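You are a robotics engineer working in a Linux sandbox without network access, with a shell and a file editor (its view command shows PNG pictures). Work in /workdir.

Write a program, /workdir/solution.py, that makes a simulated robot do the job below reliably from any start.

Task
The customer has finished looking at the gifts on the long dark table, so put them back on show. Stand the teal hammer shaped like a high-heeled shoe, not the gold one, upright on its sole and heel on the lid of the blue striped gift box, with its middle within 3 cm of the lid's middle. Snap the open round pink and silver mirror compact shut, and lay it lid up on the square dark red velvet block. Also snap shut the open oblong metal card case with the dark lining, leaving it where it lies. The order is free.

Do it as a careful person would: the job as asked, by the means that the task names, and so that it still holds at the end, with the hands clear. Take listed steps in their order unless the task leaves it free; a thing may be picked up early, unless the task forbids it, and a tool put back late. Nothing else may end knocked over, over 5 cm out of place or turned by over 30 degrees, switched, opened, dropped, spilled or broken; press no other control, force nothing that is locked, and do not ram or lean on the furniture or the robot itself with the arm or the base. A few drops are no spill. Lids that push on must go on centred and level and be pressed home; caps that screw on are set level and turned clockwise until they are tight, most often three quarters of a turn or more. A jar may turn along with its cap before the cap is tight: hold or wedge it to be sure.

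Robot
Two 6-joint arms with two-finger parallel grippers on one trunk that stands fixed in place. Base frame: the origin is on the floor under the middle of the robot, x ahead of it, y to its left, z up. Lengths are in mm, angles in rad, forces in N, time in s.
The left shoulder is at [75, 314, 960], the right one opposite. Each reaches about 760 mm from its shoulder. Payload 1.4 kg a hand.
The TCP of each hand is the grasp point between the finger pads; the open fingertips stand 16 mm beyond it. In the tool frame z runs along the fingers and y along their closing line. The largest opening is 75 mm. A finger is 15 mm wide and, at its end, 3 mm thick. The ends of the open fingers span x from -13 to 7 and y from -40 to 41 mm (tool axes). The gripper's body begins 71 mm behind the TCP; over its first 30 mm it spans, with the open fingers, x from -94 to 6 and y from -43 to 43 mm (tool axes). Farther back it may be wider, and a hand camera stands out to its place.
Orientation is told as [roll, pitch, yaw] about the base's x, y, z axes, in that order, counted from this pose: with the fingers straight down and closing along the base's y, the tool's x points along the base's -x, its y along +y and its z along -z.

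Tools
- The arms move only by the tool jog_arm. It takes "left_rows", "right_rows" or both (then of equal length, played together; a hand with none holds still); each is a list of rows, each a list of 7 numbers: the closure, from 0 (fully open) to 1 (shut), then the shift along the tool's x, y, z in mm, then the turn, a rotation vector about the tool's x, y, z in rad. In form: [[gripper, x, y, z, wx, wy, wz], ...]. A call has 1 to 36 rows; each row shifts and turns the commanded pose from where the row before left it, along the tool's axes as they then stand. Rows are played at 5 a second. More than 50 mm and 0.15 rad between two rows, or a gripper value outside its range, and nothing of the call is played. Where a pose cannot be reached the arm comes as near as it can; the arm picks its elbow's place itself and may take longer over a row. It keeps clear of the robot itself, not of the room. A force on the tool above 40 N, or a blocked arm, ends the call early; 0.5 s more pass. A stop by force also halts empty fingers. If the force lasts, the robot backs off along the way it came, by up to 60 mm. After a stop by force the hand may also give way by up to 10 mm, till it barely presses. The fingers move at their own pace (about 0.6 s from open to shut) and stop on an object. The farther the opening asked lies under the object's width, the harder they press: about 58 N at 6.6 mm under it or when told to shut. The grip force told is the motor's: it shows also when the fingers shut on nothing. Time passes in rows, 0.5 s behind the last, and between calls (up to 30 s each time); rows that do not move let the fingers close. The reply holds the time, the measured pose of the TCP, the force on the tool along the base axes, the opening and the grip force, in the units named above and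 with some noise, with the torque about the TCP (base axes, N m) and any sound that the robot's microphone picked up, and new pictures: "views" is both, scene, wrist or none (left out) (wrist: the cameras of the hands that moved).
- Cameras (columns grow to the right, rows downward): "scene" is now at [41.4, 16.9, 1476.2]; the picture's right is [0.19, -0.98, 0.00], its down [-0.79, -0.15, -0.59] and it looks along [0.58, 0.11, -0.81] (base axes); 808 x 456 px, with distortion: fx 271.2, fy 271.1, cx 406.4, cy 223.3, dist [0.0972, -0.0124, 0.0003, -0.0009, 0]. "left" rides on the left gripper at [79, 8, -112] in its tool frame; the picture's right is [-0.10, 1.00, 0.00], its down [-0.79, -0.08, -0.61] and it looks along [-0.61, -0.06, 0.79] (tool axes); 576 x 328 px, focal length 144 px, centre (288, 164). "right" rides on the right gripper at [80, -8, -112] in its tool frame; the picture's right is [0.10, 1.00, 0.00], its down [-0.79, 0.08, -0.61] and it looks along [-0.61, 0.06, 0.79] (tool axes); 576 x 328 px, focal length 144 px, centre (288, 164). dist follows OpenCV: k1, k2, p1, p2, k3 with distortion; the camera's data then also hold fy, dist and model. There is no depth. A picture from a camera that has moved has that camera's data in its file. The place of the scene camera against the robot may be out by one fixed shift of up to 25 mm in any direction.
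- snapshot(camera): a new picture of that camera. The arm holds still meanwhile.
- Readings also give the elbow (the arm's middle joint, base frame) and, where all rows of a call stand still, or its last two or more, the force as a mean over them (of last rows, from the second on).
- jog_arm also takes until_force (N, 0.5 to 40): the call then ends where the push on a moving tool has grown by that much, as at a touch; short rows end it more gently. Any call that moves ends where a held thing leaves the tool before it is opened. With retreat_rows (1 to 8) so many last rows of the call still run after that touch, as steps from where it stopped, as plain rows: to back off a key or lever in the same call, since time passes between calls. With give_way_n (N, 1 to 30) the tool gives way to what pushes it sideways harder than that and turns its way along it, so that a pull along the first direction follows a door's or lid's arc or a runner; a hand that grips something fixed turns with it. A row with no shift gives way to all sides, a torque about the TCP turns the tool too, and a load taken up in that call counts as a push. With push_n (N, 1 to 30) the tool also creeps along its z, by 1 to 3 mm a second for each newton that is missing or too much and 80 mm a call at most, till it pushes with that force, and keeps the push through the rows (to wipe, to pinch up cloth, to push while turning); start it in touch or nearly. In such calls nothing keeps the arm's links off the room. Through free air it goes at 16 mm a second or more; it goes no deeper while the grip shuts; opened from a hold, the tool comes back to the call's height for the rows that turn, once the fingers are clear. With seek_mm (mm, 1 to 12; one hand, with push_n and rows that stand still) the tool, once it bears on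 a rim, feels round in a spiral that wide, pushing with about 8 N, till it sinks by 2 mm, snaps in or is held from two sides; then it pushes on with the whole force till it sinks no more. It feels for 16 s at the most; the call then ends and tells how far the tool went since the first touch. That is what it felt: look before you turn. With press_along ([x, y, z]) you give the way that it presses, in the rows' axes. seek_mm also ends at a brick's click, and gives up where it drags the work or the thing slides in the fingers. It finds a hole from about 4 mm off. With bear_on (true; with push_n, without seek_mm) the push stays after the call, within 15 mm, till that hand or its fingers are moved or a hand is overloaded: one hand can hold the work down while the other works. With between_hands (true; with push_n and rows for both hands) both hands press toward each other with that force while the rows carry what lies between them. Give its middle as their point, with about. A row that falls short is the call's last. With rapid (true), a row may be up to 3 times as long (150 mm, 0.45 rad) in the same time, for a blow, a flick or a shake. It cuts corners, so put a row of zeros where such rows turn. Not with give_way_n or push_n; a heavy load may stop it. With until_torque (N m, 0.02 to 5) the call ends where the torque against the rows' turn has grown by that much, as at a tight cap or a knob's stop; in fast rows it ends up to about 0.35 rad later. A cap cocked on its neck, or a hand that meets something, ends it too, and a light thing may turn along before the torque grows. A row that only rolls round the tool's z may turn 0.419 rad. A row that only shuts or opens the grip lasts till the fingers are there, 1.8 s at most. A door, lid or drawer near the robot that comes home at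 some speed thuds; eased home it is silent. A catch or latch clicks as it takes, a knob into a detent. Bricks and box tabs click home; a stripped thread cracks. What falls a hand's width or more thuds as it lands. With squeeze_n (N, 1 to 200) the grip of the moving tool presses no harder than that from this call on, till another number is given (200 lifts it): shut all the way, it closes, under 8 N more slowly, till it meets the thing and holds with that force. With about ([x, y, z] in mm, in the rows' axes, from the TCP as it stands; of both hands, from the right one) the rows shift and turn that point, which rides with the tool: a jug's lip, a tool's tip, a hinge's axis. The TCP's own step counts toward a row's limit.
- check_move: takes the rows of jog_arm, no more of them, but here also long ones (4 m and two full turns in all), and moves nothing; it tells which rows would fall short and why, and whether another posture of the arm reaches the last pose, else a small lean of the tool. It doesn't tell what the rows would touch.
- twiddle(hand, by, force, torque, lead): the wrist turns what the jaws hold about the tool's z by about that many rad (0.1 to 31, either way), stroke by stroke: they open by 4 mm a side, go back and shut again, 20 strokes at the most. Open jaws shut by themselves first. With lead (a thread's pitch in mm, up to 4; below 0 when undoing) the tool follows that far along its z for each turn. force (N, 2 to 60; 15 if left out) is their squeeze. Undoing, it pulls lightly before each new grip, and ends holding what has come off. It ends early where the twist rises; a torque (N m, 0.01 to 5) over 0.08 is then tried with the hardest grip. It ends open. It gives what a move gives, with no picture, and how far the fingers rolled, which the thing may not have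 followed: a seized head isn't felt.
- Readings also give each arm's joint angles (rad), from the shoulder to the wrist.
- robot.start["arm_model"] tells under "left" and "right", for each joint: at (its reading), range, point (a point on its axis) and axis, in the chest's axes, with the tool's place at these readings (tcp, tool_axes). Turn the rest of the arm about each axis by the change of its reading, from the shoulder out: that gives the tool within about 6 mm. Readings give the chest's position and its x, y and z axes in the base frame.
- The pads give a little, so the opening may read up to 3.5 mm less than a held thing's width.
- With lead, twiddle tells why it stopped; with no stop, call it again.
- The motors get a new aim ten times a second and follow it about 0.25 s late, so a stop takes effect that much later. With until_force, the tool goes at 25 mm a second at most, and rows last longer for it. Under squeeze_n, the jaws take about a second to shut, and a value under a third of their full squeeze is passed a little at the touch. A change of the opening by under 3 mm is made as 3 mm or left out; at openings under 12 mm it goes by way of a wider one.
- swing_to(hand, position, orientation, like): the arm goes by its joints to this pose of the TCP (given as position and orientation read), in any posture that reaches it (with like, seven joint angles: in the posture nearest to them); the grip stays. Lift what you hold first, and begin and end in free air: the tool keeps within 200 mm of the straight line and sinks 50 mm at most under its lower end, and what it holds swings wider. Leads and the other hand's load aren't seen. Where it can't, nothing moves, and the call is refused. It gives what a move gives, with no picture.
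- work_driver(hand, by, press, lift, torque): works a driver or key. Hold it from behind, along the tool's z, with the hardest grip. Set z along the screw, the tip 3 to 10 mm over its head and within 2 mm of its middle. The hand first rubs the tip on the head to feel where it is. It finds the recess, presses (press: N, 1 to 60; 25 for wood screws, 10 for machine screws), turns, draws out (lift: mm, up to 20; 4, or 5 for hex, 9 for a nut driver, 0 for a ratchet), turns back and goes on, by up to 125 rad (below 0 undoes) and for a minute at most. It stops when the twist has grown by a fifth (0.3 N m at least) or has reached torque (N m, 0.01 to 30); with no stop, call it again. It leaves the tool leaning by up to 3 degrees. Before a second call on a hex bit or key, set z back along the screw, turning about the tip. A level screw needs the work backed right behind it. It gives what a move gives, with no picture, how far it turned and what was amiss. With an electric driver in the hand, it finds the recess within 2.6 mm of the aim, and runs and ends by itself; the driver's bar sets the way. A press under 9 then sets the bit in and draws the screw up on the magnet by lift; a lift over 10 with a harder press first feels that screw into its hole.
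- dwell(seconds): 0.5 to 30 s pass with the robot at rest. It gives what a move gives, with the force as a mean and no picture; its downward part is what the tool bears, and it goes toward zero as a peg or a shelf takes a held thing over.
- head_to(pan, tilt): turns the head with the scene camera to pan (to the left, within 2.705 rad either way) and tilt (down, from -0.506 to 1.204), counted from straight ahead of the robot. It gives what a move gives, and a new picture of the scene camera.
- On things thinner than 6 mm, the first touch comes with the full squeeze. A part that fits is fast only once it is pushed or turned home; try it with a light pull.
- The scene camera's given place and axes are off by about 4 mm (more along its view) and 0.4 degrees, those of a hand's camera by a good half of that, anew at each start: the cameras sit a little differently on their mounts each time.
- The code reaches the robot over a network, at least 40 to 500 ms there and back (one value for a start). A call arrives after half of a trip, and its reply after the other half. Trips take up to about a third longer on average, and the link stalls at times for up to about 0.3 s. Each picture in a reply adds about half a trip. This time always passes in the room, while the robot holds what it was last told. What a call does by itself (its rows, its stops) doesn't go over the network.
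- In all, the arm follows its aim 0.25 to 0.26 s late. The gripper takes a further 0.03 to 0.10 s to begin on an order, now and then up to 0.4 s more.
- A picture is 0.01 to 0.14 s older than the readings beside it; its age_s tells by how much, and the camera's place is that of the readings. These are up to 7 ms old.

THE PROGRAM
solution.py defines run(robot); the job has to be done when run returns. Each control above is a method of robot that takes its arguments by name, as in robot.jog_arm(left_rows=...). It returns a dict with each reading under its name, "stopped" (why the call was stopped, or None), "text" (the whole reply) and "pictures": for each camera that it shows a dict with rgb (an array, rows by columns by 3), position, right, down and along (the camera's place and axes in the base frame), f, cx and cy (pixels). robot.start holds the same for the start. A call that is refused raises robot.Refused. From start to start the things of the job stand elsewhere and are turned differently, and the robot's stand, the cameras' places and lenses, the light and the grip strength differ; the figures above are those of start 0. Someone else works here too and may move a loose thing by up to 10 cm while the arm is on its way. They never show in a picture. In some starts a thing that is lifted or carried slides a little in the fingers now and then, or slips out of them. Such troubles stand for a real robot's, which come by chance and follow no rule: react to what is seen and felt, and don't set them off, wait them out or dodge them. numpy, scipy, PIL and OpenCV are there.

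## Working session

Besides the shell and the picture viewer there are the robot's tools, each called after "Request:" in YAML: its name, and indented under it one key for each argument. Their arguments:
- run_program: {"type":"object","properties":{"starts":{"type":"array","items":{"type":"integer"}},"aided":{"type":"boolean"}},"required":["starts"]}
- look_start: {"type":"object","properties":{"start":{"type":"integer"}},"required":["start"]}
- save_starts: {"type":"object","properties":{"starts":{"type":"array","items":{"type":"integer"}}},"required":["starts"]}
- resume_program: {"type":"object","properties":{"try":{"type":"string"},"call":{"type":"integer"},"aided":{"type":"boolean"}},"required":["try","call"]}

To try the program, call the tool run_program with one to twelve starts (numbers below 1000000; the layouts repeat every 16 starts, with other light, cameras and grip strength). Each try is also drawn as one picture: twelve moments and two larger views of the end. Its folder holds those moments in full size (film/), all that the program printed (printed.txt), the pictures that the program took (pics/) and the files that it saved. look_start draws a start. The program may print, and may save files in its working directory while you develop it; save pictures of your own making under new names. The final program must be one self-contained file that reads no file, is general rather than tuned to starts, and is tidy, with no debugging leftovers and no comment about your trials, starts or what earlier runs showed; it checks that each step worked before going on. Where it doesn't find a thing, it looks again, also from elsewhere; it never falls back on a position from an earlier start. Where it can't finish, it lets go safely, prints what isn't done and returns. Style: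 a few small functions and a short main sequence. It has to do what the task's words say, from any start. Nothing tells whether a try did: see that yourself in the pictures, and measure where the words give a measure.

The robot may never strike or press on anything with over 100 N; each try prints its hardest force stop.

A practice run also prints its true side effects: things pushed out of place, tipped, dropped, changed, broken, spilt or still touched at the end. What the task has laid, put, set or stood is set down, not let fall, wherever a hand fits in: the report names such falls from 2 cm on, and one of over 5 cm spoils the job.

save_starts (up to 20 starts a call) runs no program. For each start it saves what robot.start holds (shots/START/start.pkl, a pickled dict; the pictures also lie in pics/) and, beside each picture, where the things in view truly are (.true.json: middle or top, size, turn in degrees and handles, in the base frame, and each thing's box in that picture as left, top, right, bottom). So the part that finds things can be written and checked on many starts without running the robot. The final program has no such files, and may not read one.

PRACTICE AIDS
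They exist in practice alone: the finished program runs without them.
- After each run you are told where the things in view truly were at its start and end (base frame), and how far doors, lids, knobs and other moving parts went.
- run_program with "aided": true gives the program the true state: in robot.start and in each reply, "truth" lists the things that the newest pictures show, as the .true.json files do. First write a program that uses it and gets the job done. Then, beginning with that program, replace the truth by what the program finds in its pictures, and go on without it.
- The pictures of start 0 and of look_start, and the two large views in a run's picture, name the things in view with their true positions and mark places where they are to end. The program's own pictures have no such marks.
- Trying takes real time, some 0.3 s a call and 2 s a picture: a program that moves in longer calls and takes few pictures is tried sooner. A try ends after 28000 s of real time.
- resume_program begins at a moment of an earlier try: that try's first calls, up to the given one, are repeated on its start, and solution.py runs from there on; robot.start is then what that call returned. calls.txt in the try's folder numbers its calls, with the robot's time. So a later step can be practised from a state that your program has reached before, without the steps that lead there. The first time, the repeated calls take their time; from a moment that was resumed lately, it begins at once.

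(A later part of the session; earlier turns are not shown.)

```bash
cd /workdir/dev && cat p_see.py
```

```text
# ---------------------------------------------------------------- seeing

class View:
    """A picture and its camera.  Solids that hide part of it can be masked out."""

    def __init__(self, picture, table=None):
        self.rgb, self.table = picture["rgb"], table
        self.at = np.array(picture["position"], float)
        self.axes = np.array([picture["right"], picture["down"], picture["along"]], float).T
        self.focal = np.array([picture["f"], picture.get("fy", picture["f"])])
        self.centre = np.array([picture["cx"], picture["cy"]]) - 0.5
        self.dist = np.array(picture.get("dist", np.zeros(5)), float)
        self.free = np.ones(self.rgb.shape[:2], np.uint8)
        log = np.log(cv2.GaussianBlur(self.rgb.astype(np.float32), (0, 0), 0.7) + 8)
        self.colour = np.dstack([log.mean(2), log[..., 0] - log[..., 1], log[..., 2] - log[..., 1]])

    def project(self, points):
        local = (points - self.at) @ self.axes
        xy = local[..., :2] / np.maximum(local[..., 2:], 1e-3)
        r2 = np.minimum((xy ** 2).sum(-1, keepdims=True), 5)
        k1, k2, p1, p2, k3 = self.dist
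        xy = xy * (1 + r2 * (k1 + r2 * (k2 + r2 * k3)) + 2 * xy @ [[p2], [p1]]) + r2 * [p2, p1]
        return np.clip(xy * self.focal + self.centre, -1e4, 1e4)

    def rays(self, pixels):
        xy = cv2.undistortPoints(((pixels - self.centre) / self.focal)[:, None], np.eye(3), self.dist)
        return unit(np.c_[xy[:, 0], np.ones(len(xy))] @ self.axes.T)

    def without(self, solids, margin=3):
        """The view with convex solids masked out."""
        view = copy(self)
        view.free = self.free.copy()
        for points in solids:
            if ((points - self.at) @ self.axes[:, 2]).min() > 1:
                outline = cv2.convexHull(np.int32(self.project(points)))
                cv2.fillConvexPoly(view.free, outline, 0)
                cv2.polylines(view.free, [outline], True, 0, 2 * margin)
        return view

    def sample(self, points):
        """Colours at a grid of points, and which of the points can be seen."""
        pixels = self.project(points).astype(np.float32)
        return (cv2.remap(self.colour, pixels, None, cv2.INTER_LINEAR, borderMode=cv2.BORDER_REPLICATE),
                cv2.remap(self.free, pixels, None, cv2.INTER_NEAREST) > 0)

    def edges(self):
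        """The planes through the camera and each straight edge, and the edges' lengths."""
        grey = 255 * (cv2.cvtColor(self.rgb, cv2.COLOR_RGB2GRAY) / 255) ** 0.6
        ends = cv2.createLineSegmentDetector().detect(grey.astype(np.uint8))[0].reshape(-1, 2, 2).astype(float)
        length = np.linalg.norm(ends[:, 0] - ends[:, 1], axis=1)
        columns, rows = np.int32(ends.mean(1)).T
        keep = (length > 14) & (self.free[rows, columns] > 0)
        return unit(np.cross(self.rays(ends[keep, 0]), self.rays(ends[keep, 1]))), length[keep]


def alignment(normals, length, frames):
    """How much edge length runs along the axes of each of the frames."""
    off = np.abs(normals @ frames).min(-1)
    return (np.exp(-0.5 * (off / 0.012) ** 2) * length).sum(-1)


class Table:
    """The table top, as a band across the room, found in a head picture."""

    def __init__(self, view):
        frames = turn(np.outer(np.radians(np.arange(-45, 45, 0.2)), UP))
        self.axes = frames[alignment(*view.edges(), frames).argmax()]
        depths = np.arange(150.0, 1000.0, 3)
        profile = np.median(view.sample(self.grid(depths, np.linspace(-450, 450, 90)))[0], 0)
        self.usual = np.median(profile[abs(depths - WORK_DISTANCE) < 100], 0)
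        edge = (abs(profile - self.usual) > [0.3, 0.09, 0.09]).any(1)
        self.near = depths[edge & (depths < WORK_DISTANCE)].max(initial=depths[0])
        self.far = depths[edge & (depths > WORK_DISTANCE)].min(initial=depths[-1])
        self.middle = self.axes @ [(self.near + self.far) / 2, 0, TABLE_TOP]

    def grid(self, depths, widths):
        return np.dstack(np.broadcast_arrays(depths, widths[:, None], TABLE_TOP)) @ self.axes.T

    def inside(self, points):
        """How far the points lie from the nearer edge; below zero off the table."""
        return (self.far - self.near) / 2 - abs((points - self.middle) @ self.axes[:, 0])

    def colour(self, view, near):
        """The colour of the top near a place, under the cast that the view's camera has."""
        colour, seen = view.sample(self.grid(np.linspace(self.near + 25, self.far - 25, 40),
                                             near @ self.axes[:, 1] + np.linspace(-250, 250, 60)))
        usual = self.usual
        for slack in ([1.0, 0.48, 0.4], [0.7, 0.16, 0.14]):
            wood = colour[seen & (abs(colour - usual) < slack).all(2)]
            usual = np.median(wood, 0) if len(wood) > 20 else usual
        return usual

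    def backdrop(self, view, rays, colour):
        """Which of the rays pass the far edge and show the colour of the wall behind it."""
        ground = view.at + rays * (TABLE_TOP - view.at[2]) / np.minimum(rays[..., 2:], -1e-3)
        across = np.median(ground @ self.axes[:, 1]) + np.linspace(-250, 250, 30)
        wall, seen = view.sample(self.grid(self.far + np.linspace(20, 200, 20), across))
        like_wall = (abs(colour - np.median(wall[seen], 0)) < [0.22, 0.07, 0.07]).all(2) if seen.any() else False
        return like_wall & (ground @ self.axes[:, 0] > self.far - 15)


def camera_skew(view, room):
    """The small turn of a camera that lines the edges in its picture up with the room."""
    normals, length = view.edges()
    steps = np.radians(np.arange(-9.0, 9.1))
    turns = turn(block(steps, steps, steps))
    skew = turns[alignment(normals, length, turns.transpose(0, 2, 1) @ room).argmax()]
    noise = np.hypot(0.002, 1.3 * length ** -1.5)
    for slack in (0.01, 0.006, 0.003, 0, 0):
        turned = normals @ skew.T
        along = room.T[np.abs(turned @ room).argmin(1)]
        off, variance = (turned * along).sum(1), noise ** 2 + slack ** 2
        slope = np.cross(turned, along)
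        weighted = slope.T / variance / (1 + off ** 2 / variance / 2) ** 2
        skew = turn(-np.linalg.solve(weighted @ slope + 100 * np.eye(3), weighted @ off)) @ skew
    return rotvec_of(skew)


INLAYS = ("tack", "ribbon", "label")        # drawn over the rest of a model
WEIGHTS = {"mirror": 0.6, "other": 0.2, "dark": 0.3, "rose": 3, "ribbon": 3, "label": 4}
HALO_WEIGHTS = {"compact": 1.4}             # keeps a small pale thing off a large one


def evidence(colour):
    """For each model colour, a map from -1 (speaks against it) to 1 (shows it).

    The colours come as lightness, redness and blueness, counted from the table's.
    """
    light, red, blue = colour.transpose(2, 0, 1)
    yellow = ramp(blue, -0.09, -0.17) * ramp(light, 0.5, 0.8)
    odd = (1 - yellow) * np.maximum.reduce([ramp(light, 0.2, 0.5), ramp(light, -0.5, -0.9), ramp(red, -0.07, -0.17),
                                            ramp(red, 0.1, 0.25), ramp(abs(blue), 0.05, 0.13)])
    plain = ramp(red, -0.5, -0.35) * ramp(red, 0.1, 0) * ramp(abs(blue), 0.25, 0.15)
    cold = ramp(red, -0.3, -0.48)
    greenish = ramp(blue + 0.35 * red, 0.04, -0.02)
    shows = {
        "metal": np.maximum(odd * plain, ramp(light, -0.7, -1.1)),
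        "bright": ramp(light, 0.15, 0.45) * (1 - cold) * (1 - yellow) * ramp(blue, -0.25, -0.15),
        "white": ramp(light, 0.45, 0.85) * plain,
        "black": ramp(light, -0.3, -0.7) * (1 - cold),
        "teal": cold * greenish * ramp(blue, -0.1, 0),
        "blue": cold * (1 - greenish) * ramp(light, -0.5, -0.1),
        "gold": ramp(blue, -0.2, -0.35) * ramp(red, -0.17, -0.1) * ramp(light, -0.2, 0.1),
        "lining": ramp(blue, 0.06, 0.14) * ramp(red, 0, -0.06) * (1 - cold) * ramp(light, 0.7, 0.4),
        "velvet": ramp(blue, 0.04, 0.1) * ramp(red, -0.14, -0.06),
    }
    maps = {name: 2 * value - 1 + 0.5 * odd * (1 - value) for name, value in shows.items()}
    maps["tack"] = 2 * np.maximum(ramp(blue, 0.04, -0.04), ramp(light, 0.7, 1.0)) - 1
    maps["rose"] = WEIGHTS["rose"] * (2 * ramp(red, -0.16, -0.04) * ramp(light, 0.25, 0.5) - 1)
    maps["ribbon"] = WEIGHTS["ribbon"] * maps["velvet"]
    maps["label"] = WEIGHTS["label"] * maps["white"]
    maps["mirror"] = odd * (1 - 0.7 * cold) - 0.4
    maps["other"] = 0.6 * odd - 0.4
    maps["dark"] = 0.6 * ramp(light, -0.1, -0.45) - 0.3 - 0.5 * shows["velvet"]
    return maps


def like_velvet(colour, seen):
    """Which colours are those of the velvet, whose sheen looks pale pink from a low angle."""
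    velvet = colour[seen & (evidence(colour)["velvet"] > 0)]
    return len(velvet) > 0 and (abs(colour - np.median(velvet, 0)) < [0.3, 0.12, 0.12]).all(2)


class Patch:
    """What a pinhole camera at the view's place would see looking straight at a thing."""

    def __init__(self, view, thing, reach, grain, normal=UP):
        low, high = thing.bounds()
        self.eye, along = view.at, thing.middle - view.at
        right = unit(np.cross(along, view.axes[:, 1]))
        self.axes = np.column_stack([right, np.cross(unit(along), right), unit(along)])
        self.focal = np.linalg.norm(along) / grain
        self.half = int((np.linalg.norm(np.maximum(high, -low) * [1, 1, 0.5]) * 1.25 + HALO) / grain)
        self.reach = int(np.ceil(reach / grain))
        self.halo = np.ones((2 * int(np.ceil(HALO / grain)) + 1,) * 2, np.uint8)
        steps = np.arange(-self.half - self.reach, self.half + self.reach + 1)
        rays = self.ray(np.dstack(np.meshgrid(steps, steps)))
        colour, self.seen = view.sample(self.eye + rays)
        wall = view.table.backdrop(view, rays, colour)
        colour -= view.table.colour(view, thing.at)
        bare = self.seen & (abs(colour) < [0.4, 0.15, 0.1]).all(2)
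        if bare.mean() > 0.1:
            colour -= np.median(colour[bare], 0)
        if KEY_COLOUR[thing.kind] == "metal":
            colour[wall | (thing.perched and like_velvet(colour, self.seen))] = 0
        self.maps = {name: np.float32(value * self.seen) for name, value in evidence(colour).items()}
        self.maps["white"][wall] = 0
        self.spill = np.maximum(self.maps[KEY_COLOUR[thing.kind]], 0) * HALO_WEIGHTS.get(thing.kind, 1)
        rays = rays[self.half:-self.half, self.half:-self.half]
        self.shifts = rays / np.maximum(rays @ normal / (along @ normal), 1e-3)[..., None] - along
        self.barred = (np.linalg.norm(self.shifts, axis=2) > reach) | (view.table.inside(thing.at + self.shifts) < 0)

    def ray(self, offset):
        return offset @ self.axes[:, :2].T + self.focal * self.axes[:, 2]

    def draw(self, thing):
        """One silhouette for each colour of the model."""
        parts = [(colour, (thing.place(points) - self.eye) @ self.axes) for colour, points in thing.parts()]
        colours = sorted({colour for colour, _ in parts})
        canvas = np.zeros((2 * self.half + 1,) * 2, np.uint8)
        for colour, points in sorted(parts, key=lambda part: (part[0] in INLAYS, -np.linalg.norm(part[1].mean(0)))):
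            pixels = self.focal * points[:, :2] / np.maximum(points[:, 2:], 10) + self.half
            cv2.fillConvexPoly(canvas, cv2.convexHull(np.int32(16 * pixels)), colours.index(colour) + 1, shift=4)
        return {colour: np.float32(canvas == i + 1) for i, colour in enumerate(colours)}

    def match(self, thing):
        """The thing, slid to where it explains most of the picture."""
        shapes = self.draw(thing)
        whole = sum(shapes.values())
        halo = cv2.dilate(whole, self.halo) - whole
        score = sum(cv2.matchTemplate(self.maps[colour], shape, cv2.TM_CCORR) for colour, shape in shapes.items())
        score -= cv2.matchTemplate(self.spill, halo, cv2.TM_CCORR)
        score[self.barred] -= 1e5
        best = np.unravel_index(score.argmax(), score.shape)
        worth = sum(shape * WEIGHTS.get(colour, 1) for colour, shape in shapes.items()) + 1e-6
        shown = (worth * self.seen[best[0]:, best[1]:][:len(worth), :len(worth)]).sum()
        return replace(thing, at=thing.at + self.shifts[best].round(6), score=score[best],
                       fit=score[best] / max(shown, 0.8 * worth.sum()), shown=shown / worth.sum())


def best(things):
    return max(things, key=lambda thing: thing.score)


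def fittest(things):
    return max(things, key=lambda thing: thing.fit)


def best_match(view, variants, reach, grain, normal=UP):
    patch = Patch(view, variants[0], reach, grain, normal)
    if patch.barred.all() or patch.maps[KEY_COLOUR[variants[0].kind]].max() < 0.3:
        variants = variants[:1]
    return best(patch.match(variant) for variant in variants)


def refine(view, thing, reach=14):
    """Shift and turn a thing on its level till it matches best."""
    for reach, span, grain in ((reach, 12, 2.5), (10, 8, 1.8), (5, 3, 1.2), (3, 1.5, 0.8)):
        variants = [replace(thing, yaw=thing.yaw + span * k) for k in (0, -0.5, 0.5, -1, 1)]
        thing = best_match(view, variants, reach, grain)
    return thing


def refine_across(view, thing):
    """Shift a thing across the line of sight till it matches best."""
    for reach, grain in ((20, 2.0), (10, 1.2), (6, 1.0), (4, 0.8), (3, 0.8)):
        thing = best_match(view, [thing], reach, grain, unit(thing.middle - view.at))
    return thing


def refine_range(view, thing):
    """Place a thing that is seen from close by from its size, whatever its level."""
    for reach, span, grain in [(8, 16, 1.8)] * 3 + [(5, 8, 1.2), (3, 4, 0.8), (2, 2, 0.8)]:
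        ray = unit(thing.middle - view.at)
        variants = [replace(thing, at=thing.at + ray * span * k, yaw=thing.yaw + span * j / 4)
                    for k, j in product((0, -0.5, 0.5, -1, 1), (0, -1, 1))]
        thing = best_match(view, variants, reach, grain, ray)
    return thing


def refine_turn(view, thing):
    """Choose between the turns of a thing that differ only in its small parts."""
    yaws = thing.yaw + np.arange(0, 360, LIKE_TURNS.get(thing.kind, 360))
    return best_match(view, [replace(thing, yaw=yaw) for yaw in yaws], 4, 0.8)


def search(view, guess, reach, swivel=180):
    """The best match for a thing within reach (x, y) of a guess, and within swivel of its yaw."""
    tile = np.linalg.norm(guess.at - view.at) / 12
    xs, ys = (2 * tile * (np.arange(n) - (n - 1) / 2) for n in np.ceil(np.broadcast_to(reach, 2) / tile))
    swivel = min(swivel, SYMMETRY.get(guess.kind, 360) / 2)
    yaws = guess.yaw + np.arange(-swivel, swivel + 1, 15.0)
    found = [best_match(view, [replace(guess, at=guess.at + shift, yaw=yaw) for yaw in yaws], 1.5 * tile, 3.5)
             for shift in block(xs, ys, [0])]
    found = [refine(view, thing) for thing in sorted(found, key=lambda thing: -thing.score)[:3]]
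    return max(found, key=lambda thing: thing.score * abs(thing.fit))
```

```bash
cd /workdir/dev && cat p_arm.py; cat d_log.py d_stress.py mk.sh dv.sh
```

```text
# ---------------------------------------------------------------- the arms
# A pose is (position, axes) of the tool as it truly stands.  The readings are turned from
# that by a few degrees; joint offsets learnt from the hand's pictures make up for it.

CAMERA = np.array([79.0, 0, -112])      # in the tool frame
LEVER = 200.0                           # mm that a rad weighs in the inverse kinematics


def hand_solids(opening):
    def finger(side):
        return np.vstack([block(xs, side * (opening / 2 + np.array([0, width])), [z]) for xs, width, z in
                          (([-5, 1], 2, FINGERTIP), ([-13, 7], 7, -8), ([-55, 6], 24, -71))])
    return [finger(1), finger(-1), block([-94, 6], [-48, 48], [-101, -71]), block([-74, -15], [-30, 30], [-170, -101])]


def outline(solids):
    """Points along the lines between the corners of convex solids, some 6 mm apart."""
    shares = np.linspace(0, 1, 9)[:, None, None, None]
    points = np.vstack([(shares * s[:, None] + (1 - shares) * s).reshape(-1, 3) for s in solids])
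    return points[np.unique(np.round(points / 14), axis=0, return_index=True)[1]]


def raised(pose, height):
    """The pose higher up, and a little drawn back if the fingers lean, which eases the reach."""
    return pose[0] + height * (UP - pose[1][:, 2] * [0.5, 0.5, 0]), pose[1]


class Trouble(Exception):
    """A step can't be carried on as it stands."""


class Arm:
    def __init__(self, robot, side):
        self.robot, self.side, self.reply = robot, side, robot.start
        model = {name: np.array(value, float) for name, value in robot.start["arm_model"][side].items()}
        chest, chest_axes = np.array(robot.start["chest position"]), np.array(robot.start["chest axes"])
        self.used = model["axis"].any(1)
        self.rest, self.limits = model["at"][self.used], model["range"][self.used].T
        self.pivots = model["point"][self.used] @ chest_axes + chest
        self.hinges = unit(model["axis"][self.used] @ chest_axes)
        self.tcp, self.tool = model["tcp"] @ chest_axes + chest, turn(rotvec_of((model["tool_axes"] @ chest_axes).T))
        self.sightings, self.offsets = [], np.zeros(len(self.rest))
        self.rise = 0.0         # true height less read height
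        self.opening = FULL_OPENING
        self.load = []          # the parts of a held thing, in the tool frame
        self.heard = ""
        self.setbacks = 0       # how often the present step has gone wrong

    def read(self, name):
        return np.array(self.reply[f"{self.side}_{name}"], float)

    @property
    def joints(self):
        return self.read("joint angles")[self.used]

    @property
    def position(self):
        return self.read("position") + self.rise * UP

    @property
    def read_axes(self):
        return Rotation.from_euler("xyz", self.read("orientation")).as_matrix() @ FINGERS_DOWN

    @property
    def axes(self):
        return self.skew(self.joints) @ self.read_axes

    def bearing(self, point):
        x, y, _ = point - self.pivots[0]
        return np.degrees(np.arctan2(y, x))

    def chain(self, joints):
        """Position, axes as read, and Jacobian of the tool for each row of joint angles."""
        rot, shift, hinges, pivots = np.eye(3)[None].repeat(len(joints), 0), 0, [], []
        for hinge, pivot, angle in zip(self.hinges, self.pivots, (joints - self.rest).T):
            hinges.append(rot @ hinge)
            pivots.append(rot @ pivot + shift)
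            rot = rot @ turn(np.outer(angle, hinge))
            shift = pivots[-1] - rot @ pivot
        tcp, hinges = rot @ self.tcp + shift, np.stack(hinges, 2)
        sweeps = np.cross(hinges, tcp[..., None] - np.stack(pivots, 2), axis=1)
        return tcp + self.rise * UP, rot @ self.tool, np.concatenate([sweeps, hinges], 1)

    def skew(self, joints):
        return turn(self.chain(joints[None])[2][0, 3:] @ self.offsets)

    def solve(self, positions, axes):
        """Joint angles for many poses at once, and how far each is missed."""
        joints, weights = np.tile(self.rest, (len(positions), 1)), np.repeat([1, LEVER], 3)
        for _ in range(40):
            tcp, tool, jacobian = self.chain(joints)
            tool = turn(jacobian[:, 3:] @ self.offsets) @ tool
            miss = np.c_[positions - tcp, rotvec_of(axes @ tool.transpose(0, 2, 1))] * weights
            slope = jacobian.transpose(0, 2, 1) * weights
            step = np.linalg.solve(slope @ slope.transpose(0, 2, 1) + 100 * np.eye(6), slope @ miss[..., None])[..., 0]
            joints = np.clip(joints + step / np.maximum(1, abs(step).max(1, keepdims=True) / 0.4), *self.limits)
        return joints, np.linalg.norm(miss, axis=1)

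    def strain(self, positions, axes):
        """A cost for poses with a stretched elbow or a joint near its end; infinite beyond reach."""
        joints, miss = self.solve(positions, axes)
        room = np.minimum(joints - self.limits[0], self.limits[1] - joints).min(1)
        return np.where(miss < 2, 100 * ramp(joints[:, 2], 1.2, 0.3) ** 2 + 40 * ramp(room, 0.35, 0) ** 2, np.inf)

    def clearance(self, positions, axes, things, opening):
        """The least distance from the hand and its load to the things, for each pose."""
        solids = hand_solids(opening) + [block([6, 94], [-22, 22], [-127, -97]), *self.load]
        points = positions[:, None] + outline(solids) @ axes.transpose(0, 2, 1)
        least = np.full(len(points), 60.0)
        for thing in things:
            near = np.linalg.norm(points - thing.at, axis=2) < 180
            gaps = np.full(near.shape, np.inf)
            gaps[near] = thing.distance(points[near])
            least = np.minimum(least, gaps.min(1))
        return least

    def look(self, table):
        """A view from the hand's camera, set right by the room's edges."""
        self.play([(self.position, self.read_axes)], views="wrist")
        solids = [s @ self.read_axes.T + self.read("position") for s in hand_solids(self.read("width")) + self.load]
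        view = View(self.reply["pictures"][self.side], table).without(solids)
        self.sightings.append((self.chain(self.joints[None])[2][0, 3:], camera_skew(view, table.axes)))
        slopes, skews = (np.array(column) for column in zip(*self.sightings))
        trust = fresh = 0.9 ** np.arange(len(skews))[::-1]
        for _ in range(8):
            self.offsets = np.linalg.solve(np.einsum("n,nij,nik->jk", trust, slopes, slopes) + 0.01 * np.eye(6),
                                           np.einsum("n,nij,ni->j", trust, slopes, skews))
            trust = fresh / (1 + ((skews - slopes @ self.offsets) ** 2).sum(1) / 0.015 ** 2)
        view.at = self.position + self.skew(self.joints) @ (view.at - self.read("position"))
        view.axes = self.skew(self.joints) @ view.axes
        return view

    def gauge_height(self, view, thing):
        """Learn the hand's true height from how large a thing looks; gives the thing's place by that."""
        ranged = refine_range(view, thing)
        error = ranged.at[2] - thing.at[2]
        if abs(self.rise - error) > 22:
            return thing
        self.rise -= error
        view.at[2] -= error
        return replace(ranged, at=np.r_[ranged.at[:2], thing.at[2]])

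    def play(self, path, **options):
        """Go through a list of (position, axes as read), counted from the present reading."""
        rows, closure = [], 1 - self.opening / FULL_OPENING
        for (here, axes), (there, next_axes) in zip([(self.position, self.read_axes)] + path, path):
            rows.append([float(v) for v in (closure, *(there - here) @ axes, *rotvec_of(axes.T @ next_axes))])
        for first in range(0, len(rows), 36):
            self.reply = self.robot.jog_arm(**{f"{self.side}_rows": rows[first:first + 36]}, **options)
            self.heard += str(self.reply.get("heard", ""))
            if self.load and self.read("width") < 8:
                self.load = []
                raise Trouble("it slipped out of the fingers")
            if self.reply["stopped"]:
                break

    def line(self, start, end, pace):
        """Poses from one pose to another, with a soft start and end."""
        shift, spin = end[0] - start[0], rotvec_of(end[1] @ start[1].T)
        count = int(1.6 * max(np.linalg.norm(shift) / pace, np.linalg.norm(spin) / 0.1)) + 1
        shares = (1 - np.cos(np.linspace(0, np.pi, count + 1)[1:])) / 2
        return [(start[0] + s * shift, turn(s * spin) @ start[1]) for s in shares]

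    def glide(self, position, axes, pace=20, share=1.0):
        """Go straight toward a pose, by a share of the way, and let the arm come to rest."""
        start = self.position, self.read_axes
        spin = rotvec_of(axes @ self.axes.T)
        path = self.line(start, (start[0] + share * (position - start[0]), turn(share * spin) @ start[1]), pace)
        self.play(path + path[-1:])

    def move(self, position, axes, pace=20, within=2.0):
        """Go straight to a pose and take out what the soft joints leave."""
        for share in (1, 0.8, 0.7, 0.7, 0.7):
            self.glide(position, axes, pace, share)
            miss = max(np.linalg.norm(position - self.position), 100 * np.linalg.norm(rotvec_of(axes @ self.axes.T)))
            if miss < within or self.reply["stopped"]:
                break
        if miss > within + 10:
            raise Trouble("the hand can't get there")

    def travel(self, position, axes, things):
        """Go by the joints to a pose in free air, rising first as far as the things demand."""
        goal = self.solve(position[None], axes[None])[0][0]
        for _ in range(3):
            count = int(1.6 * abs(goal - self.joints).max() / 0.08) + 2
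            shares = (1 - np.cos(np.linspace(0, np.pi, count)))[:, None] / 2
            points, tools, _ = self.chain(self.joints + shares * (goal - self.joints))
            points += (1 - shares) * (self.position - points[0])
            for height in min(self.position[2], position[2]) + np.arange(0, 200, 10):
                points[:, 2] = np.maximum(points[:, 2], height)
                if self.clearance(points, self.skew(goal) @ tools, things, self.opening).min() > 34:
                    break
            if points[0, 2] > self.position[2] + 6:
                self.move(points[0], self.axes, pace=25, within=12)
            poses = [(self.position, self.read_axes)] + list(zip(points, tools))[1:]
            self.play([pose for a, b in zip(poses, poses[1:]) for pose in self.line(a, b, 70)])
            if np.linalg.norm(self.position - points[-1]) < 40:
                return self.move(position, axes, within=4)
        raise Trouble("the arm can't get there")

    def grip(self, opening, **options):
        self.opening = opening
        self.play([(self.position, self.read_axes)] * 2, **options)

    def let_go(self):
        """Let the load settle between barely parted fingers, then open them and rise."""
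        if self.load:
            self.load, width = [], self.read("width")
            self.grip(width + 6)
            self.grip(np.clip(width + 9, 55, FULL_OPENING))
        self.withdraw()

    def withdraw(self):
        self.glide(*raised((self.position, self.axes), 65))
        self.grip(FULL_OPENING)

    def touch_down(self, position, axes, beyond):
        """Sink toward a pose till something bears the hand, and rest there lightly.

        Gives the height of the touch over the pose, or None if there was none so far past it.
        """
        if self.position[2] > position[2] + 16:
            self.glide(position + 12 * UP, axes, pace=10)
        lag = 0.0
        while (height := self.position[2] - position[2]) > -beyond:
            if lag > 7 + np.clip(height, 0, 10):
                self.glide(np.r_[position[:2], self.position[2] + lag / 0.8], self.axes, share=0.8)
                return height
            if lag < 3:
                self.glide(np.r_[position[:2], self.position[2] - 4 / 0.7], axes, share=0.7)
            else:
                self.glide(self.position - 4 * UP, self.axes)
            lag = max(0.0, lag + 3.5 - (position[2] + height - self.position[2]))
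        return None


# ---- development logging (not part of the final program)
import pickle, traceback
LOG, NOTES = [], []
class Rec:
    def __init__(s, robot):
        s.r = robot; s.start = robot.start; s.Refused = robot.Refused; LOG.append(('start', {}, robot.start))
    def __getattr__(s, n):
        f = getattr(s.r, n)
        def g(**k):
            o = f(**k); LOG.append((n, k, o))
            odd = [str(v)[:90] for key, v in o.items() if 'reach' in key] + ([o['stopped']] if o.get('stopped') else []) + ([o['heard']] if o.get('heard') else [])
            if odd: note('  !', *odd)
            return o
        return g
_out = open('trace.txt', 'w')
def note(*a):
    _out.write('%d ' % (len(LOG) - 1) + ' '.join(str(np.round(x, 1)) if isinstance(x, (np.ndarray, float)) else str(x) for x in a) + '\n'); _out.flush()
def brief(t):
    return 'None' if t is None else '%s (%.0f %.0f %.0f) yaw %.0f lid %.0f fit %.2f shown %.2f' % (t.kind, *t.at, (t.yaw + 180) % 360 - 180, t.lid, t.fit, t.shown)
def _wrap(owner, name, after):
    f = owner[name] if isinstance(owner, dict) else getattr(owner, name)
    def g(*a, **k):
        r = f(*a, **k); after(r, *a, **k); return r
    if isinstance(owner, dict): owner[name] = g
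    else: setattr(owner, name, g)
def _ht(axes):
    return 'h%.0f t%.0f' % (np.degrees(np.arctan2(-axes[0, 1], axes[1, 1])), np.degrees(np.arcsin(-axes[2, 0])))
def _spot(r, shop, arm, name, *a, **k):
    NOTES.append((len(LOG) - 1, arm.side, name, r and dict(r.__dict__), dict(offsets=arm.offsets, rise=arm.rise, load=arm.load)))
    note('spot', name, brief(r), 'rise %.1f' % arm.rise)
_wrap(Shop, 'spot', _spot)
_wrap(Shop, 'check', lambda r, shop, arm, name, **k: note('check', name, r))
_wrap(Arm, 'touch_down', lambda r, arm, p, *a, **k: note('touch', r, arm.position - p, 'w', arm.read('width')))
_wrap(globals(), 'pick_up', lambda r, shop, arm, *a: note('picked', arm.read('width')))
_wrap(Shop, 'survey', lambda r, shop, *a, **k: [note('survey', brief(t)) for t in shop.things.values() if 'white' not in t.kind])
_wrap(globals(), 'choose', lambda r, *a, **k: len(r) > 1 and note('plan', *[f'{p.round(0)} {_ht(R)}' for p, R in r[1::2]]))
_wrap(Arm, 'move', lambda r, arm, p, R, *a, **k: np.linalg.norm(p - arm.position) < 8 or note('MISS', arm.side, p - arm.position))
Trouble.__init__ = lambda s, m: note('TROUBLE', m)
_run, _print = run, print
print = note
def run(robot):
    try:
        _run(Rec(robot))
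    except Exception:
        note(traceback.format_exc()); _print(traceback.format_exc())
    finally:
        pickle.dump(LOG, open('log.pkl', 'wb')); pickle.dump(NOTES, open('notes.pkl', 'wb'))


# ---- test only: cut first strokes short, and forget things in mid-job
import random
_cut, _shut, _behind, _touch, _recover, _carry = set(), shut, behind_lid, Arm.touch_down, recover, carry
def shut(shop, name):
    global behind_lid
    if name in _cut: return _shut(shop, name)
    _cut.add(name); stop = random.uniform(25, 70); note('cut at', stop)
    def fail(*a, **k): raise Trouble('forced')
    behind_lid = lambda t, a, g: _behind(t, max(a, stop) if g == 3 else a, g); Arm.touch_down = fail
    try: return _shut(shop, name)
    finally: behind_lid, Arm.touch_down = _behind, _touch
def recover(shop, name):
    _recover(shop, name)
    if random.random() < 0.5: shop.things.pop(name, None); note('forgot', name)
def carry(shop, arm, name, *a):
    _carry(shop, arm, name, *a); shop.things.pop(name, None); note('forgot', name)
JOBS[:2] = [(shut, n, j) for _, n, j in JOBS[:2]]
#!/bin/bash
cd /workdir/dev; cat "$@" > ../solution.py; python3 -m py_compile ../solution.py && wc -l ../solution.py
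#!/bin/bash
cd /workdir/dev; ./mk.sh p_geom.py p_things.py p_see.py p_arm.py p_task.py d_log.py
```

```bash
cd /workdir/dev && cat p_task.py; cat u14.py
```

```text
# ---------------------------------------------------------------- keeping track

SOUGHT = {"box": "blue box", "white box": "white box", "other white box": "white box", "hammer": "teal hammer",
          "gold hammer": "gold hammer", "block": "velvet block", "case": "case", "compact": "compact"}
GOALS = {"hammer": "box", "compact": "block"}
HEIGHTS = {"box": BOX_HEIGHT, "block": BLOCK_HEIGHT}
LEAST_FIT, GOOD_FIT, SURE_FIT = 0.3, 0.42, 0.55


def apart(one, other):
    return np.linalg.norm((one.at - other.at)[:2])


def perch(name, things):
    """A list with the thing as it would stand in the middle of its goal, if that is known."""
    goal = things.get(GOALS.get(name))
    return [Thing(SOUGHT[name], goal.at + HEIGHTS[GOALS[name]] * UP)] if goal else []


def borne(name, thing, things):
    """Whether a thing is on the table or has its goal under it."""
    goal = things.get(GOALS.get(name))
    return not (thing.perched and goal and goal.distance(thing.at) > 8)


class Shop:
    """The robot and what it knows of the table."""

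    def __init__(self, robot):
        self.robot = robot
        self.arms = [Arm(robot, side) for side in ("left", "right")]
        self.table, self.things = None, {}
        self.pressed = dict.fromkeys(HINGES, 0.0)   # for each lid; at 1 it is taken as latched

    def others(self, *names):
        return [thing for name, thing in self.things.items() if name not in names]

    def arm_for(self, *names):
        """The arm that has least far to reach; the other one is parked."""
        if not set(names) <= set(self.things):
            self.survey(names)
        arm = min(self.arms, key=lambda a: max(np.linalg.norm(self.things[n].at - a.pivots[0]) for n in names))
        self.park(*(other for other in self.arms if other is not arm))
        return arm

    def park(self, *arms):
        for arm in arms:
            side = np.sign(arm.pivots[0, 1])
            position = np.array([150, 600 * side, 1020])
            if np.linalg.norm(arm.position - position) > 40:
                arm.travel(position, tool_axes(72 * side, 12), self.others())

    def scan(self, picture):
        """The things that a head picture shows.  Each hides its part of it from the next."""
        found, view = {}, View(picture, self.table)
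        for name, kind in SOUGHT.items():
            lid = LID_OPEN if self.pressed.get(name, 1) < 1 else 0.0
            perched = [search(View(picture, self.table), spot, 50) for spot in perch(name, self.things | found)]
            perched = [thing for thing in perched if borne(name, thing, self.things | found)]
            thing = fittest([search(view, Thing(kind, self.table.middle, lid=lid), (190, 850)), *perched])
            if thing.fit > LEAST_FIT:
                found[name] = thing
                view = view.without(thing.solids(), 1)
        return found

    def survey(self, names):
        """Look round with the head, the arms out of the way, till the named things are found."""
        self.park(*self.arms)
        for pan in (0.1, 0.55, -0.4):
            picture = self.robot.head_to(pan=pan, tilt=0.95)["pictures"]["scene"]
            self.table = self.table or Table(View(picture))
            self.things = self.scan(picture) | self.things
            if set(names) <= set(self.things):
                return
        raise Trouble("there is no sign of the " + " and the ".join(set(names) - set(self.things)))

    def look(self, arm, name):
        """A view from the hand, without the pale things that could be taken for the named one."""
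        pale = [thing for thing in self.others(name) if KEY_COLOUR[thing.kind] in ("metal", "white")]
        return arm.look(self.table).without([solid for thing in pale for solid in thing.solids()])

    def spot(self, arm, name):
        """Look for a thing from where the hand is, first where it was last and then round about."""
        view, guess = self.look(arm, name), self.things[name]
        swivel = 30 if name == "box" else 180

        def find(place, reach):
            lids = LID_ANGLES if name in HINGES and not place.perched else [0.0]
            thing = best(search(view, replace(place, lid=lid), reach, swivel) for lid in lids)
            return thing if borne(name, thing, self.things) else replace(thing, fit=0.0)
        found = find(guess, 30)
        if found.fit < (LEAST_FIT if guess.perched else SURE_FIT) or apart(found, guess) > 30:
            rivals = [found, find(replace(guess, at=np.r_[guess.at[:2], TABLE_TOP]), 130)]
            rivals += [find(spot, 70) for spot in perch(name, self.things) if apart(spot, guess) < 200]
            found = fittest(rivals)
        if found.fit > GOOD_FIT and found.shown > 0.55 and name != "compact":
            found = arm.gauge_height(view, found)
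        found = refine_turn(view, found)
        if found.fit > LEAST_FIT:
            self.things[name] = replace(found, close=True)
            self.spot_neighbours(view.without(found.solids(), 1), name)
        return found

    def spot_neighbours(self, view, name):
        """Place the things round one, its goal above all, by the same picture."""
        for other, thing in self.things.items():
            gap = apart(thing, self.things[name])
            if other != name and (gap < 60 if thing.close else gap < 200):
                better = refine(view, thing, 14 if thing.close else 30)
                if better.fit > GOOD_FIT and better.shown > 0.6:
                    self.things[other] = better

    def inspect(self, arm, name):
        """Look at a thing from above, and from other sides till it is plain to see."""
        for swing in np.roll((0, 0, -40, 40), arm.setbacks):
            guess = self.things[name]
            arm.travel(*choose(arm, look_options(arm, guess, swing), self.others())[0], self.others())
            found = self.spot(arm, name)
            least = LEAST_FIT if found.perched else GOOD_FIT
            if found.fit > least and found.shown > 0.7 and np.linalg.norm(found.at - guess.at) < 45:
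                return self.things[name]
        del self.things[name]
        raise Trouble(f"the {name} can't be made out")

    def check(self, arm, name, least=LEAST_FIT):
        """How far a thing stands, across the line of sight, from where it was last seen."""
        known = self.things[name]
        found = refine_across(self.look(arm, name), known)
        if found.fit < least or np.linalg.norm(found.at - known.at) > 18:
            raise Trouble(f"the {name} isn't where it was")
        return found.at - known.at


# ---------------------------------------------------------------- planning
# An option is (cost, poses): one way of doing a step, and how little it is liked.

def choose(arm, options, things, opening=FULL_OPENING, room=25):
    """The poses of the option that is best reached and keeps best clear of the things.

    After repeated setbacks, options that are nearly as good get their turn.
    """
    costs, plans = zip(*options)
    positions, axes = (np.array([pose[i] for poses in plans for pose in poses]) for i in (0, 1))
    costs = costs + arm.strain(positions, axes).reshape(len(plans), -1).max(1)
    costs += 8 * max(0, arm.setbacks - 1) * np.random.default_rng(arm.setbacks).random(len(plans))
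    cheap = np.argsort(costs)[:60]
    index = np.arange(len(positions)).reshape(len(plans), -1)[cheap].ravel()
    gaps = arm.clearance(positions[index], axes[index], things, opening).reshape(len(cheap), -1).min(1)
    costs = costs[cheap] + 120 * ramp(gaps, room, 0) ** 2
    if not np.isfinite(costs.min()):
        raise Trouble("it is out of reach")
    return plans[cheap[costs.argmin()]]


def look_options(arm, thing, swing):
    tall = thing.bounds()[1][2]
    for aside, tilt, ahead, higher in product((-30, -15, 0, 15, 30), range(0, 50, 10), (10, 21), (0, 40, 80)):
        heading = arm.bearing(thing.at) + swing + aside
        axes = tool_axes(heading, tilt)
        sight = about_z(heading) @ [np.tan(np.radians(tilt + ahead)), 0, -1]
        camera = thing.middle - sight * (max(tall + 50, 115) + higher - tall / 2 + (axes @ CAMERA)[2])
        yield 0.2 * abs(aside) + 0.6 * tilt + 0.1 * (21 - ahead) + 0.12 * higher, [(camera - axes @ CAMERA, axes)]


def behind_lid(thing, angle, gap):
    """A point that is gap behind the lid when it is open by angle.

    As the lid falls the point runs toward the hinge, so that a finger that follows it
    rubs downward and keeps the light thing from sliding away.
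    """
    radius = -2 * HINGES[thing.kind][0] * (0.56 + 0.32 * (angle / LID_OPEN) ** 1.5)
    return thing.place(turn([0, -np.radians(angle), 0]) @ [radius, 0, LID_THICKNESS + gap] + HINGES[thing.kind])


def shutting_options(arm, thing):
    start = behind_lid(thing, LID_OPEN, 20)
    for aside, tilt in product(range(-75, 76, 15), range(0, 50, 8)):
        axes = tool_axes(arm.bearing(thing.at) + aside, tilt)
        tips = [start + 45 * UP, start, behind_lid(thing, 0, 0)]
        yield 0.1 * abs(aside) + 0.5 * tilt, [(tip - axes @ [-2, 0, FINGERTIP], axes) for tip in tips]


def carrying(grasp, down):
    return [raised(grasp, 50), grasp, raised(down, 42), down]


def inward_options(table, thing, lifted):
    """Low ways that take a load clear of its neighbours and of the table's edges before it is raised."""
    for shift in block(range(-120, 121, 20), range(-120, 121, 20), [0]):
        yield (0.1 * np.linalg.norm(shift) + 0.6 * max(0, 150 - table.inside(thing.at + shift)),
               [(lifted[0] + share * shift, lifted[1]) for share in (0.4, 0.7, 1)])


def compact_options(arm, compact, velvet):
    """Take the shut compact by its rim, clear of hinge and catch, and lay it clear of the loose corner."""
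    def poses(at, heading, tilt):
        axes = tool_axes(heading, tilt)
        position = at - axes @ [-2.5, 0, 8]
        position[2] = at[2] - (axes @ [1, 0, FINGERTIP])[2]
        return position, axes

    def closes_along(heading, yaw):
        return ramp(abs(np.sin(np.radians(heading - yaw))), 0.8, 1)
    goal = velvet.place(np.array([-6, -6, BLOCK_HEIGHT]))
    for aside, goal_aside, tilt in product(range(-75, 76, 15), range(-30, 31, 15), range(0, 46, 5)):
        heading, goal_heading = arm.bearing(compact.at) + aside, arm.bearing(goal) + goal_aside
        yield (0.1 * abs(aside) + 0.1 * abs(goal_aside) + 0.4 * tilt + 20 * closes_along(heading, compact.yaw)
               + 16 * closes_along(goal_heading, velvet.yaw + 45),
               carrying(poses(compact.at, heading, tilt), poses(goal, goal_heading, tilt)))


def hammer_options(hammer, box):
    """Take the hammer by its waist and stand it so that heel and sole are well on the lid."""
    def poses(shoe, grasp):
        return shoe.place(WAIST), shoe.axes @ grasp
    for side, tilt, across in product((0, 180), range(0, 66, 6), range(0, 360, 5)):
        placed = replace(hammer, yaw=box.yaw + across)
        placed.at = box.at + placed.axes @ [4, 0, BOX_HEIGHT]
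        margin = (box.bounds()[1] - abs((placed.place(FEET) - box.at) @ box.axes))[:, :2].min()
        if margin > 8 and (side == 0 or tilt < 20):
            grasp = tool_axes(side, tilt)
            yield (0.5 * abs(tilt - 36) + 0.1 * max(0, 26 - margin) ** 2,
                   carrying(poses(hammer, grasp), poses(placed, grasp)))


# ---------------------------------------------------------------- the steps
# A step first looks whether its work is done.  If not, it has one go at it.

OPENINGS = {"compact": 72, "hammer": 58}                # to go round a thing
WIDTHS = {"compact": (49, 61), "hammer": (20, 34)}      # what a sound grip reads


def shut(shop, name):
    """Fold a lid down with a fingertip and press it till its catch clicks."""
    arm = shop.arm_for(name)
    thing = shop.inspect(arm, name)
    if thing.lid > 0:
        shop.pressed[name] = 0
    elif shop.pressed[name] >= 1:
        return True
    above, behind, on_top = choose(arm, shutting_options(arm, thing), shop.others(name), opening=0)
    arm.travel(*above, shop.others())
    shop.check(arm, name)
    arm.grip(0)
    arm.move(*behind)
    shop.check(arm, name, least=-0.1)   # the fingers may hide it by now
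    arm.heard = ""
    for angle in np.arange(LID_OPEN, 10, -14):
        arm.glide(behind[0] + behind_lid(thing, angle, 3) - behind_lid(thing, LID_OPEN, 20), behind[1], 10, 0.9)
    touched = arm.touch_down(*on_top, beyond=14)
    if "click" not in arm.heard:
        if thing.lid == 0 and touched is not None:
            shop.pressed[name] += 0.5   # a lid that stays down when pressed twice has latched unheard
        raise Trouble("the catch doesn't click")
    shop.pressed[name], shop.things[name] = 1, replace(thing, lid=0.0)
    arm.withdraw()
    return False


def pick_up(shop, arm, name, above, grasp):
    """Come down on a thing, watching that it stays where it is, and lift it."""
    arm.grip(OPENINGS[name])
    arm.travel(*above, shop.others())
    shift = shop.check(arm, name)
    arm.move(*raised((grasp[0] + shift, grasp[1]), 22), within=4)
    shift = shop.check(arm, name)
    if name == "compact":
        arm.touch_down(grasp[0] + shift, grasp[1], beyond=10)
        arm.move(arm.position + 2 * UP, grasp[1])
    else:
        arm.move(grasp[0] + shift, grasp[1])
        shift = shop.check(arm, name)
        arm.move(grasp[0] + shift, grasp[1])
    arm.rise += grasp[0][2] - arm.position[2]
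    arm.grip(0)
    if not WIDTHS[name][0] < arm.read("width") < WIDTHS[name][1]:
        arm.grip(OPENINGS[name])
        raise Trouble(f"the {name} can't be gripped")
    thing = shop.things.pop(name)
    arm.load = [(thing.place(points) - grasp[0]) @ grasp[1] for _, points in thing.parts()]
    return thing


def set_down(shop, arm, goal, over, down):
    """Bring the load over its goal, wherever that is by now, and lower it till it is borne."""
    def follow(pose):
        spin = about_z((found.yaw - planned.yaw + 45) % 90 - 45)
        return found.at + spin @ (pose[0] - planned.at), spin @ pose[1]
    planned = found = shop.things[goal]
    for _ in range(3):
        arm.travel(*follow(over), shop.others())
        known, found = found, shop.spot(arm, goal)
        if apart(found, known) < 22 and found.fit > LEAST_FIT:
            if arm.touch_down(*follow(down), beyond=16) is None:
                break
            return
        if found.fit < GOOD_FIT:
            break
    del shop.things[goal]
    raise Trouble(f"the {goal} isn't where it was")


def put_back(shop, arm, position, axes):
    """Lower the load where it was taken or, failing that, where it is."""
    try:
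        arm.travel(position + max(50, arm.position[2] - position[2] + 20) * UP, axes, shop.others())
    except Trouble:
        position, axes = arm.position, arm.axes
    if arm.load:
        arm.touch_down(position, axes, beyond=250)


def carry(shop, arm, name, above, grasp, over, down):
    """Move a thing onto its goal.  If that fails while it is still held, put it back."""
    thing, spot, start = pick_up(shop, arm, name, above, grasp), perch(name, shop.things)[0], arm.position
    try:
        lifted = start + 22 * UP, grasp[1]
        arm.move(*lifted, within=6)
        if not thing.perched:
            way = choose(arm, inward_options(shop.table, thing, lifted), shop.others(), arm.read("width"), room=55)
            arm.move(*way[-1], within=6)
        set_down(shop, arm, GOALS[name], over, down)
    except (Trouble, shop.robot.Refused):
        if arm.load:
            put_back(shop, arm, start, grasp[1])
        raise
    finally:
        spin = np.degrees(rotvec_of(arm.axes @ grasp[1].T)[2])
        thing = replace(thing, at=arm.position + about_z(spin) @ (thing.at - grasp[0]), yaw=thing.yaw + spin)
        spot = (perch(name, shop.things) + [spot])[0]
        thing.at[2] = spot.at[2] if apart(thing, spot) < 50 else TABLE_TOP
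        shop.things[name] = thing
        arm.let_go()


def lay_compact(shop, name):
    arm = shop.arm_for(name, "block")
    if not shop.things["block"].close:
        shop.inspect(arm, "block")
    compact, velvet = shop.inspect(arm, name), shop.things["block"]
    if compact.lid > 0:
        shut(shop, name)
    elif compact.perched and apart(compact, velvet) < 24:
        return True
    else:
        carry(shop, arm, name, *choose(arm, compact_options(arm, compact, velvet), shop.others(name, "block")))
    return False


def stand_hammer(shop, name):
    arm = shop.arm_for(name, "box")
    if not shop.things["box"].close:
        shop.inspect(arm, "box")
    hammer, box = shop.inspect(arm, name), shop.things["box"]
    if hammer.perched and apart(hammer, box) < 22:
        return True
    carry(shop, arm, name, *choose(arm, hammer_options(hammer, box), shop.others(name), OPENINGS[name]))
    return False


def recover(shop, name):
    """Get the hands clear after a setback.  After every third one the thing is searched for afresh."""
    for arm in shop.arms:
        arm.setbacks += 1
        if arm.setbacks % 3 == 0:
            shop.things.pop(name, None)
        if arm.position[2] < TABLE_TOP + 150:
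            with suppress(Trouble, shop.robot.Refused):
                arm.withdraw()


def persist(shop, step, name):
    """Repeat a step till it is seen to be done, and tell whether it ever was."""
    for arm in shop.arms:
        arm.setbacks = 0
    for _ in range(10):
        try:
            if step(shop, name):
                return True
        except (Trouble, shop.robot.Refused) as trouble:
            print(f"Setback with the {name}: {trouble}.")
            recover(shop, name)
    return False


JOBS = [(shut, "case", "shutting the card case"), (shut, "compact", "shutting the compact"),
        (lay_compact, "compact", "laying the compact on the velvet block"),
        (stand_hammer, "hammer", "standing the hammer on the gift box")]


def run(robot):
    shop = Shop(robot)
    for step, name, job in JOBS:
        if not persist(shop, step, name):
            print(f"Not done: {job}.")
    with suppress(Trouble, robot.Refused):
        shop.park(*shop.arms)
# u14.py run... : pictures of failed checks
import db;from lib import *
S=load_parts('p_geom','p_things','p_see','p_arm','p_task');ims=[]
for run in sys.argv[1:]:
    I=[int(l.split()[0]) for l in open(f'../runs/{run}/trace.txt') if "TROUBLE" in l and "where it was" in l][:4];N={n[0]:n for n in pickle.load(open(f'../runs/{run}/notes.pkl','rb'))}
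    for i,arm,v,T in replay(S,run):
        if i>max(I): break
        if i not in I: continue
        n=N[max(j for j in N if j<=i)];k=S.Thing(**n[3]);t=T[k.kind];v.at[2]+=n[4]['rise'];f=S.refine_across(v,k)
        print(run,i,'known',k.at.round(),round(k.yaw),k.lid,'shift',(f.at-k.at).round(),'fit %.2f shown %.2f'%(f.fit,f.shown),'true',t.at.round(),round(t.yaw),t.lid)
        ims.append(label(picture(S,v,[f],k.middle,70,280),f'{run[9:]} {i} {f.fit:.2f}'))
sheet(ims,4)
```

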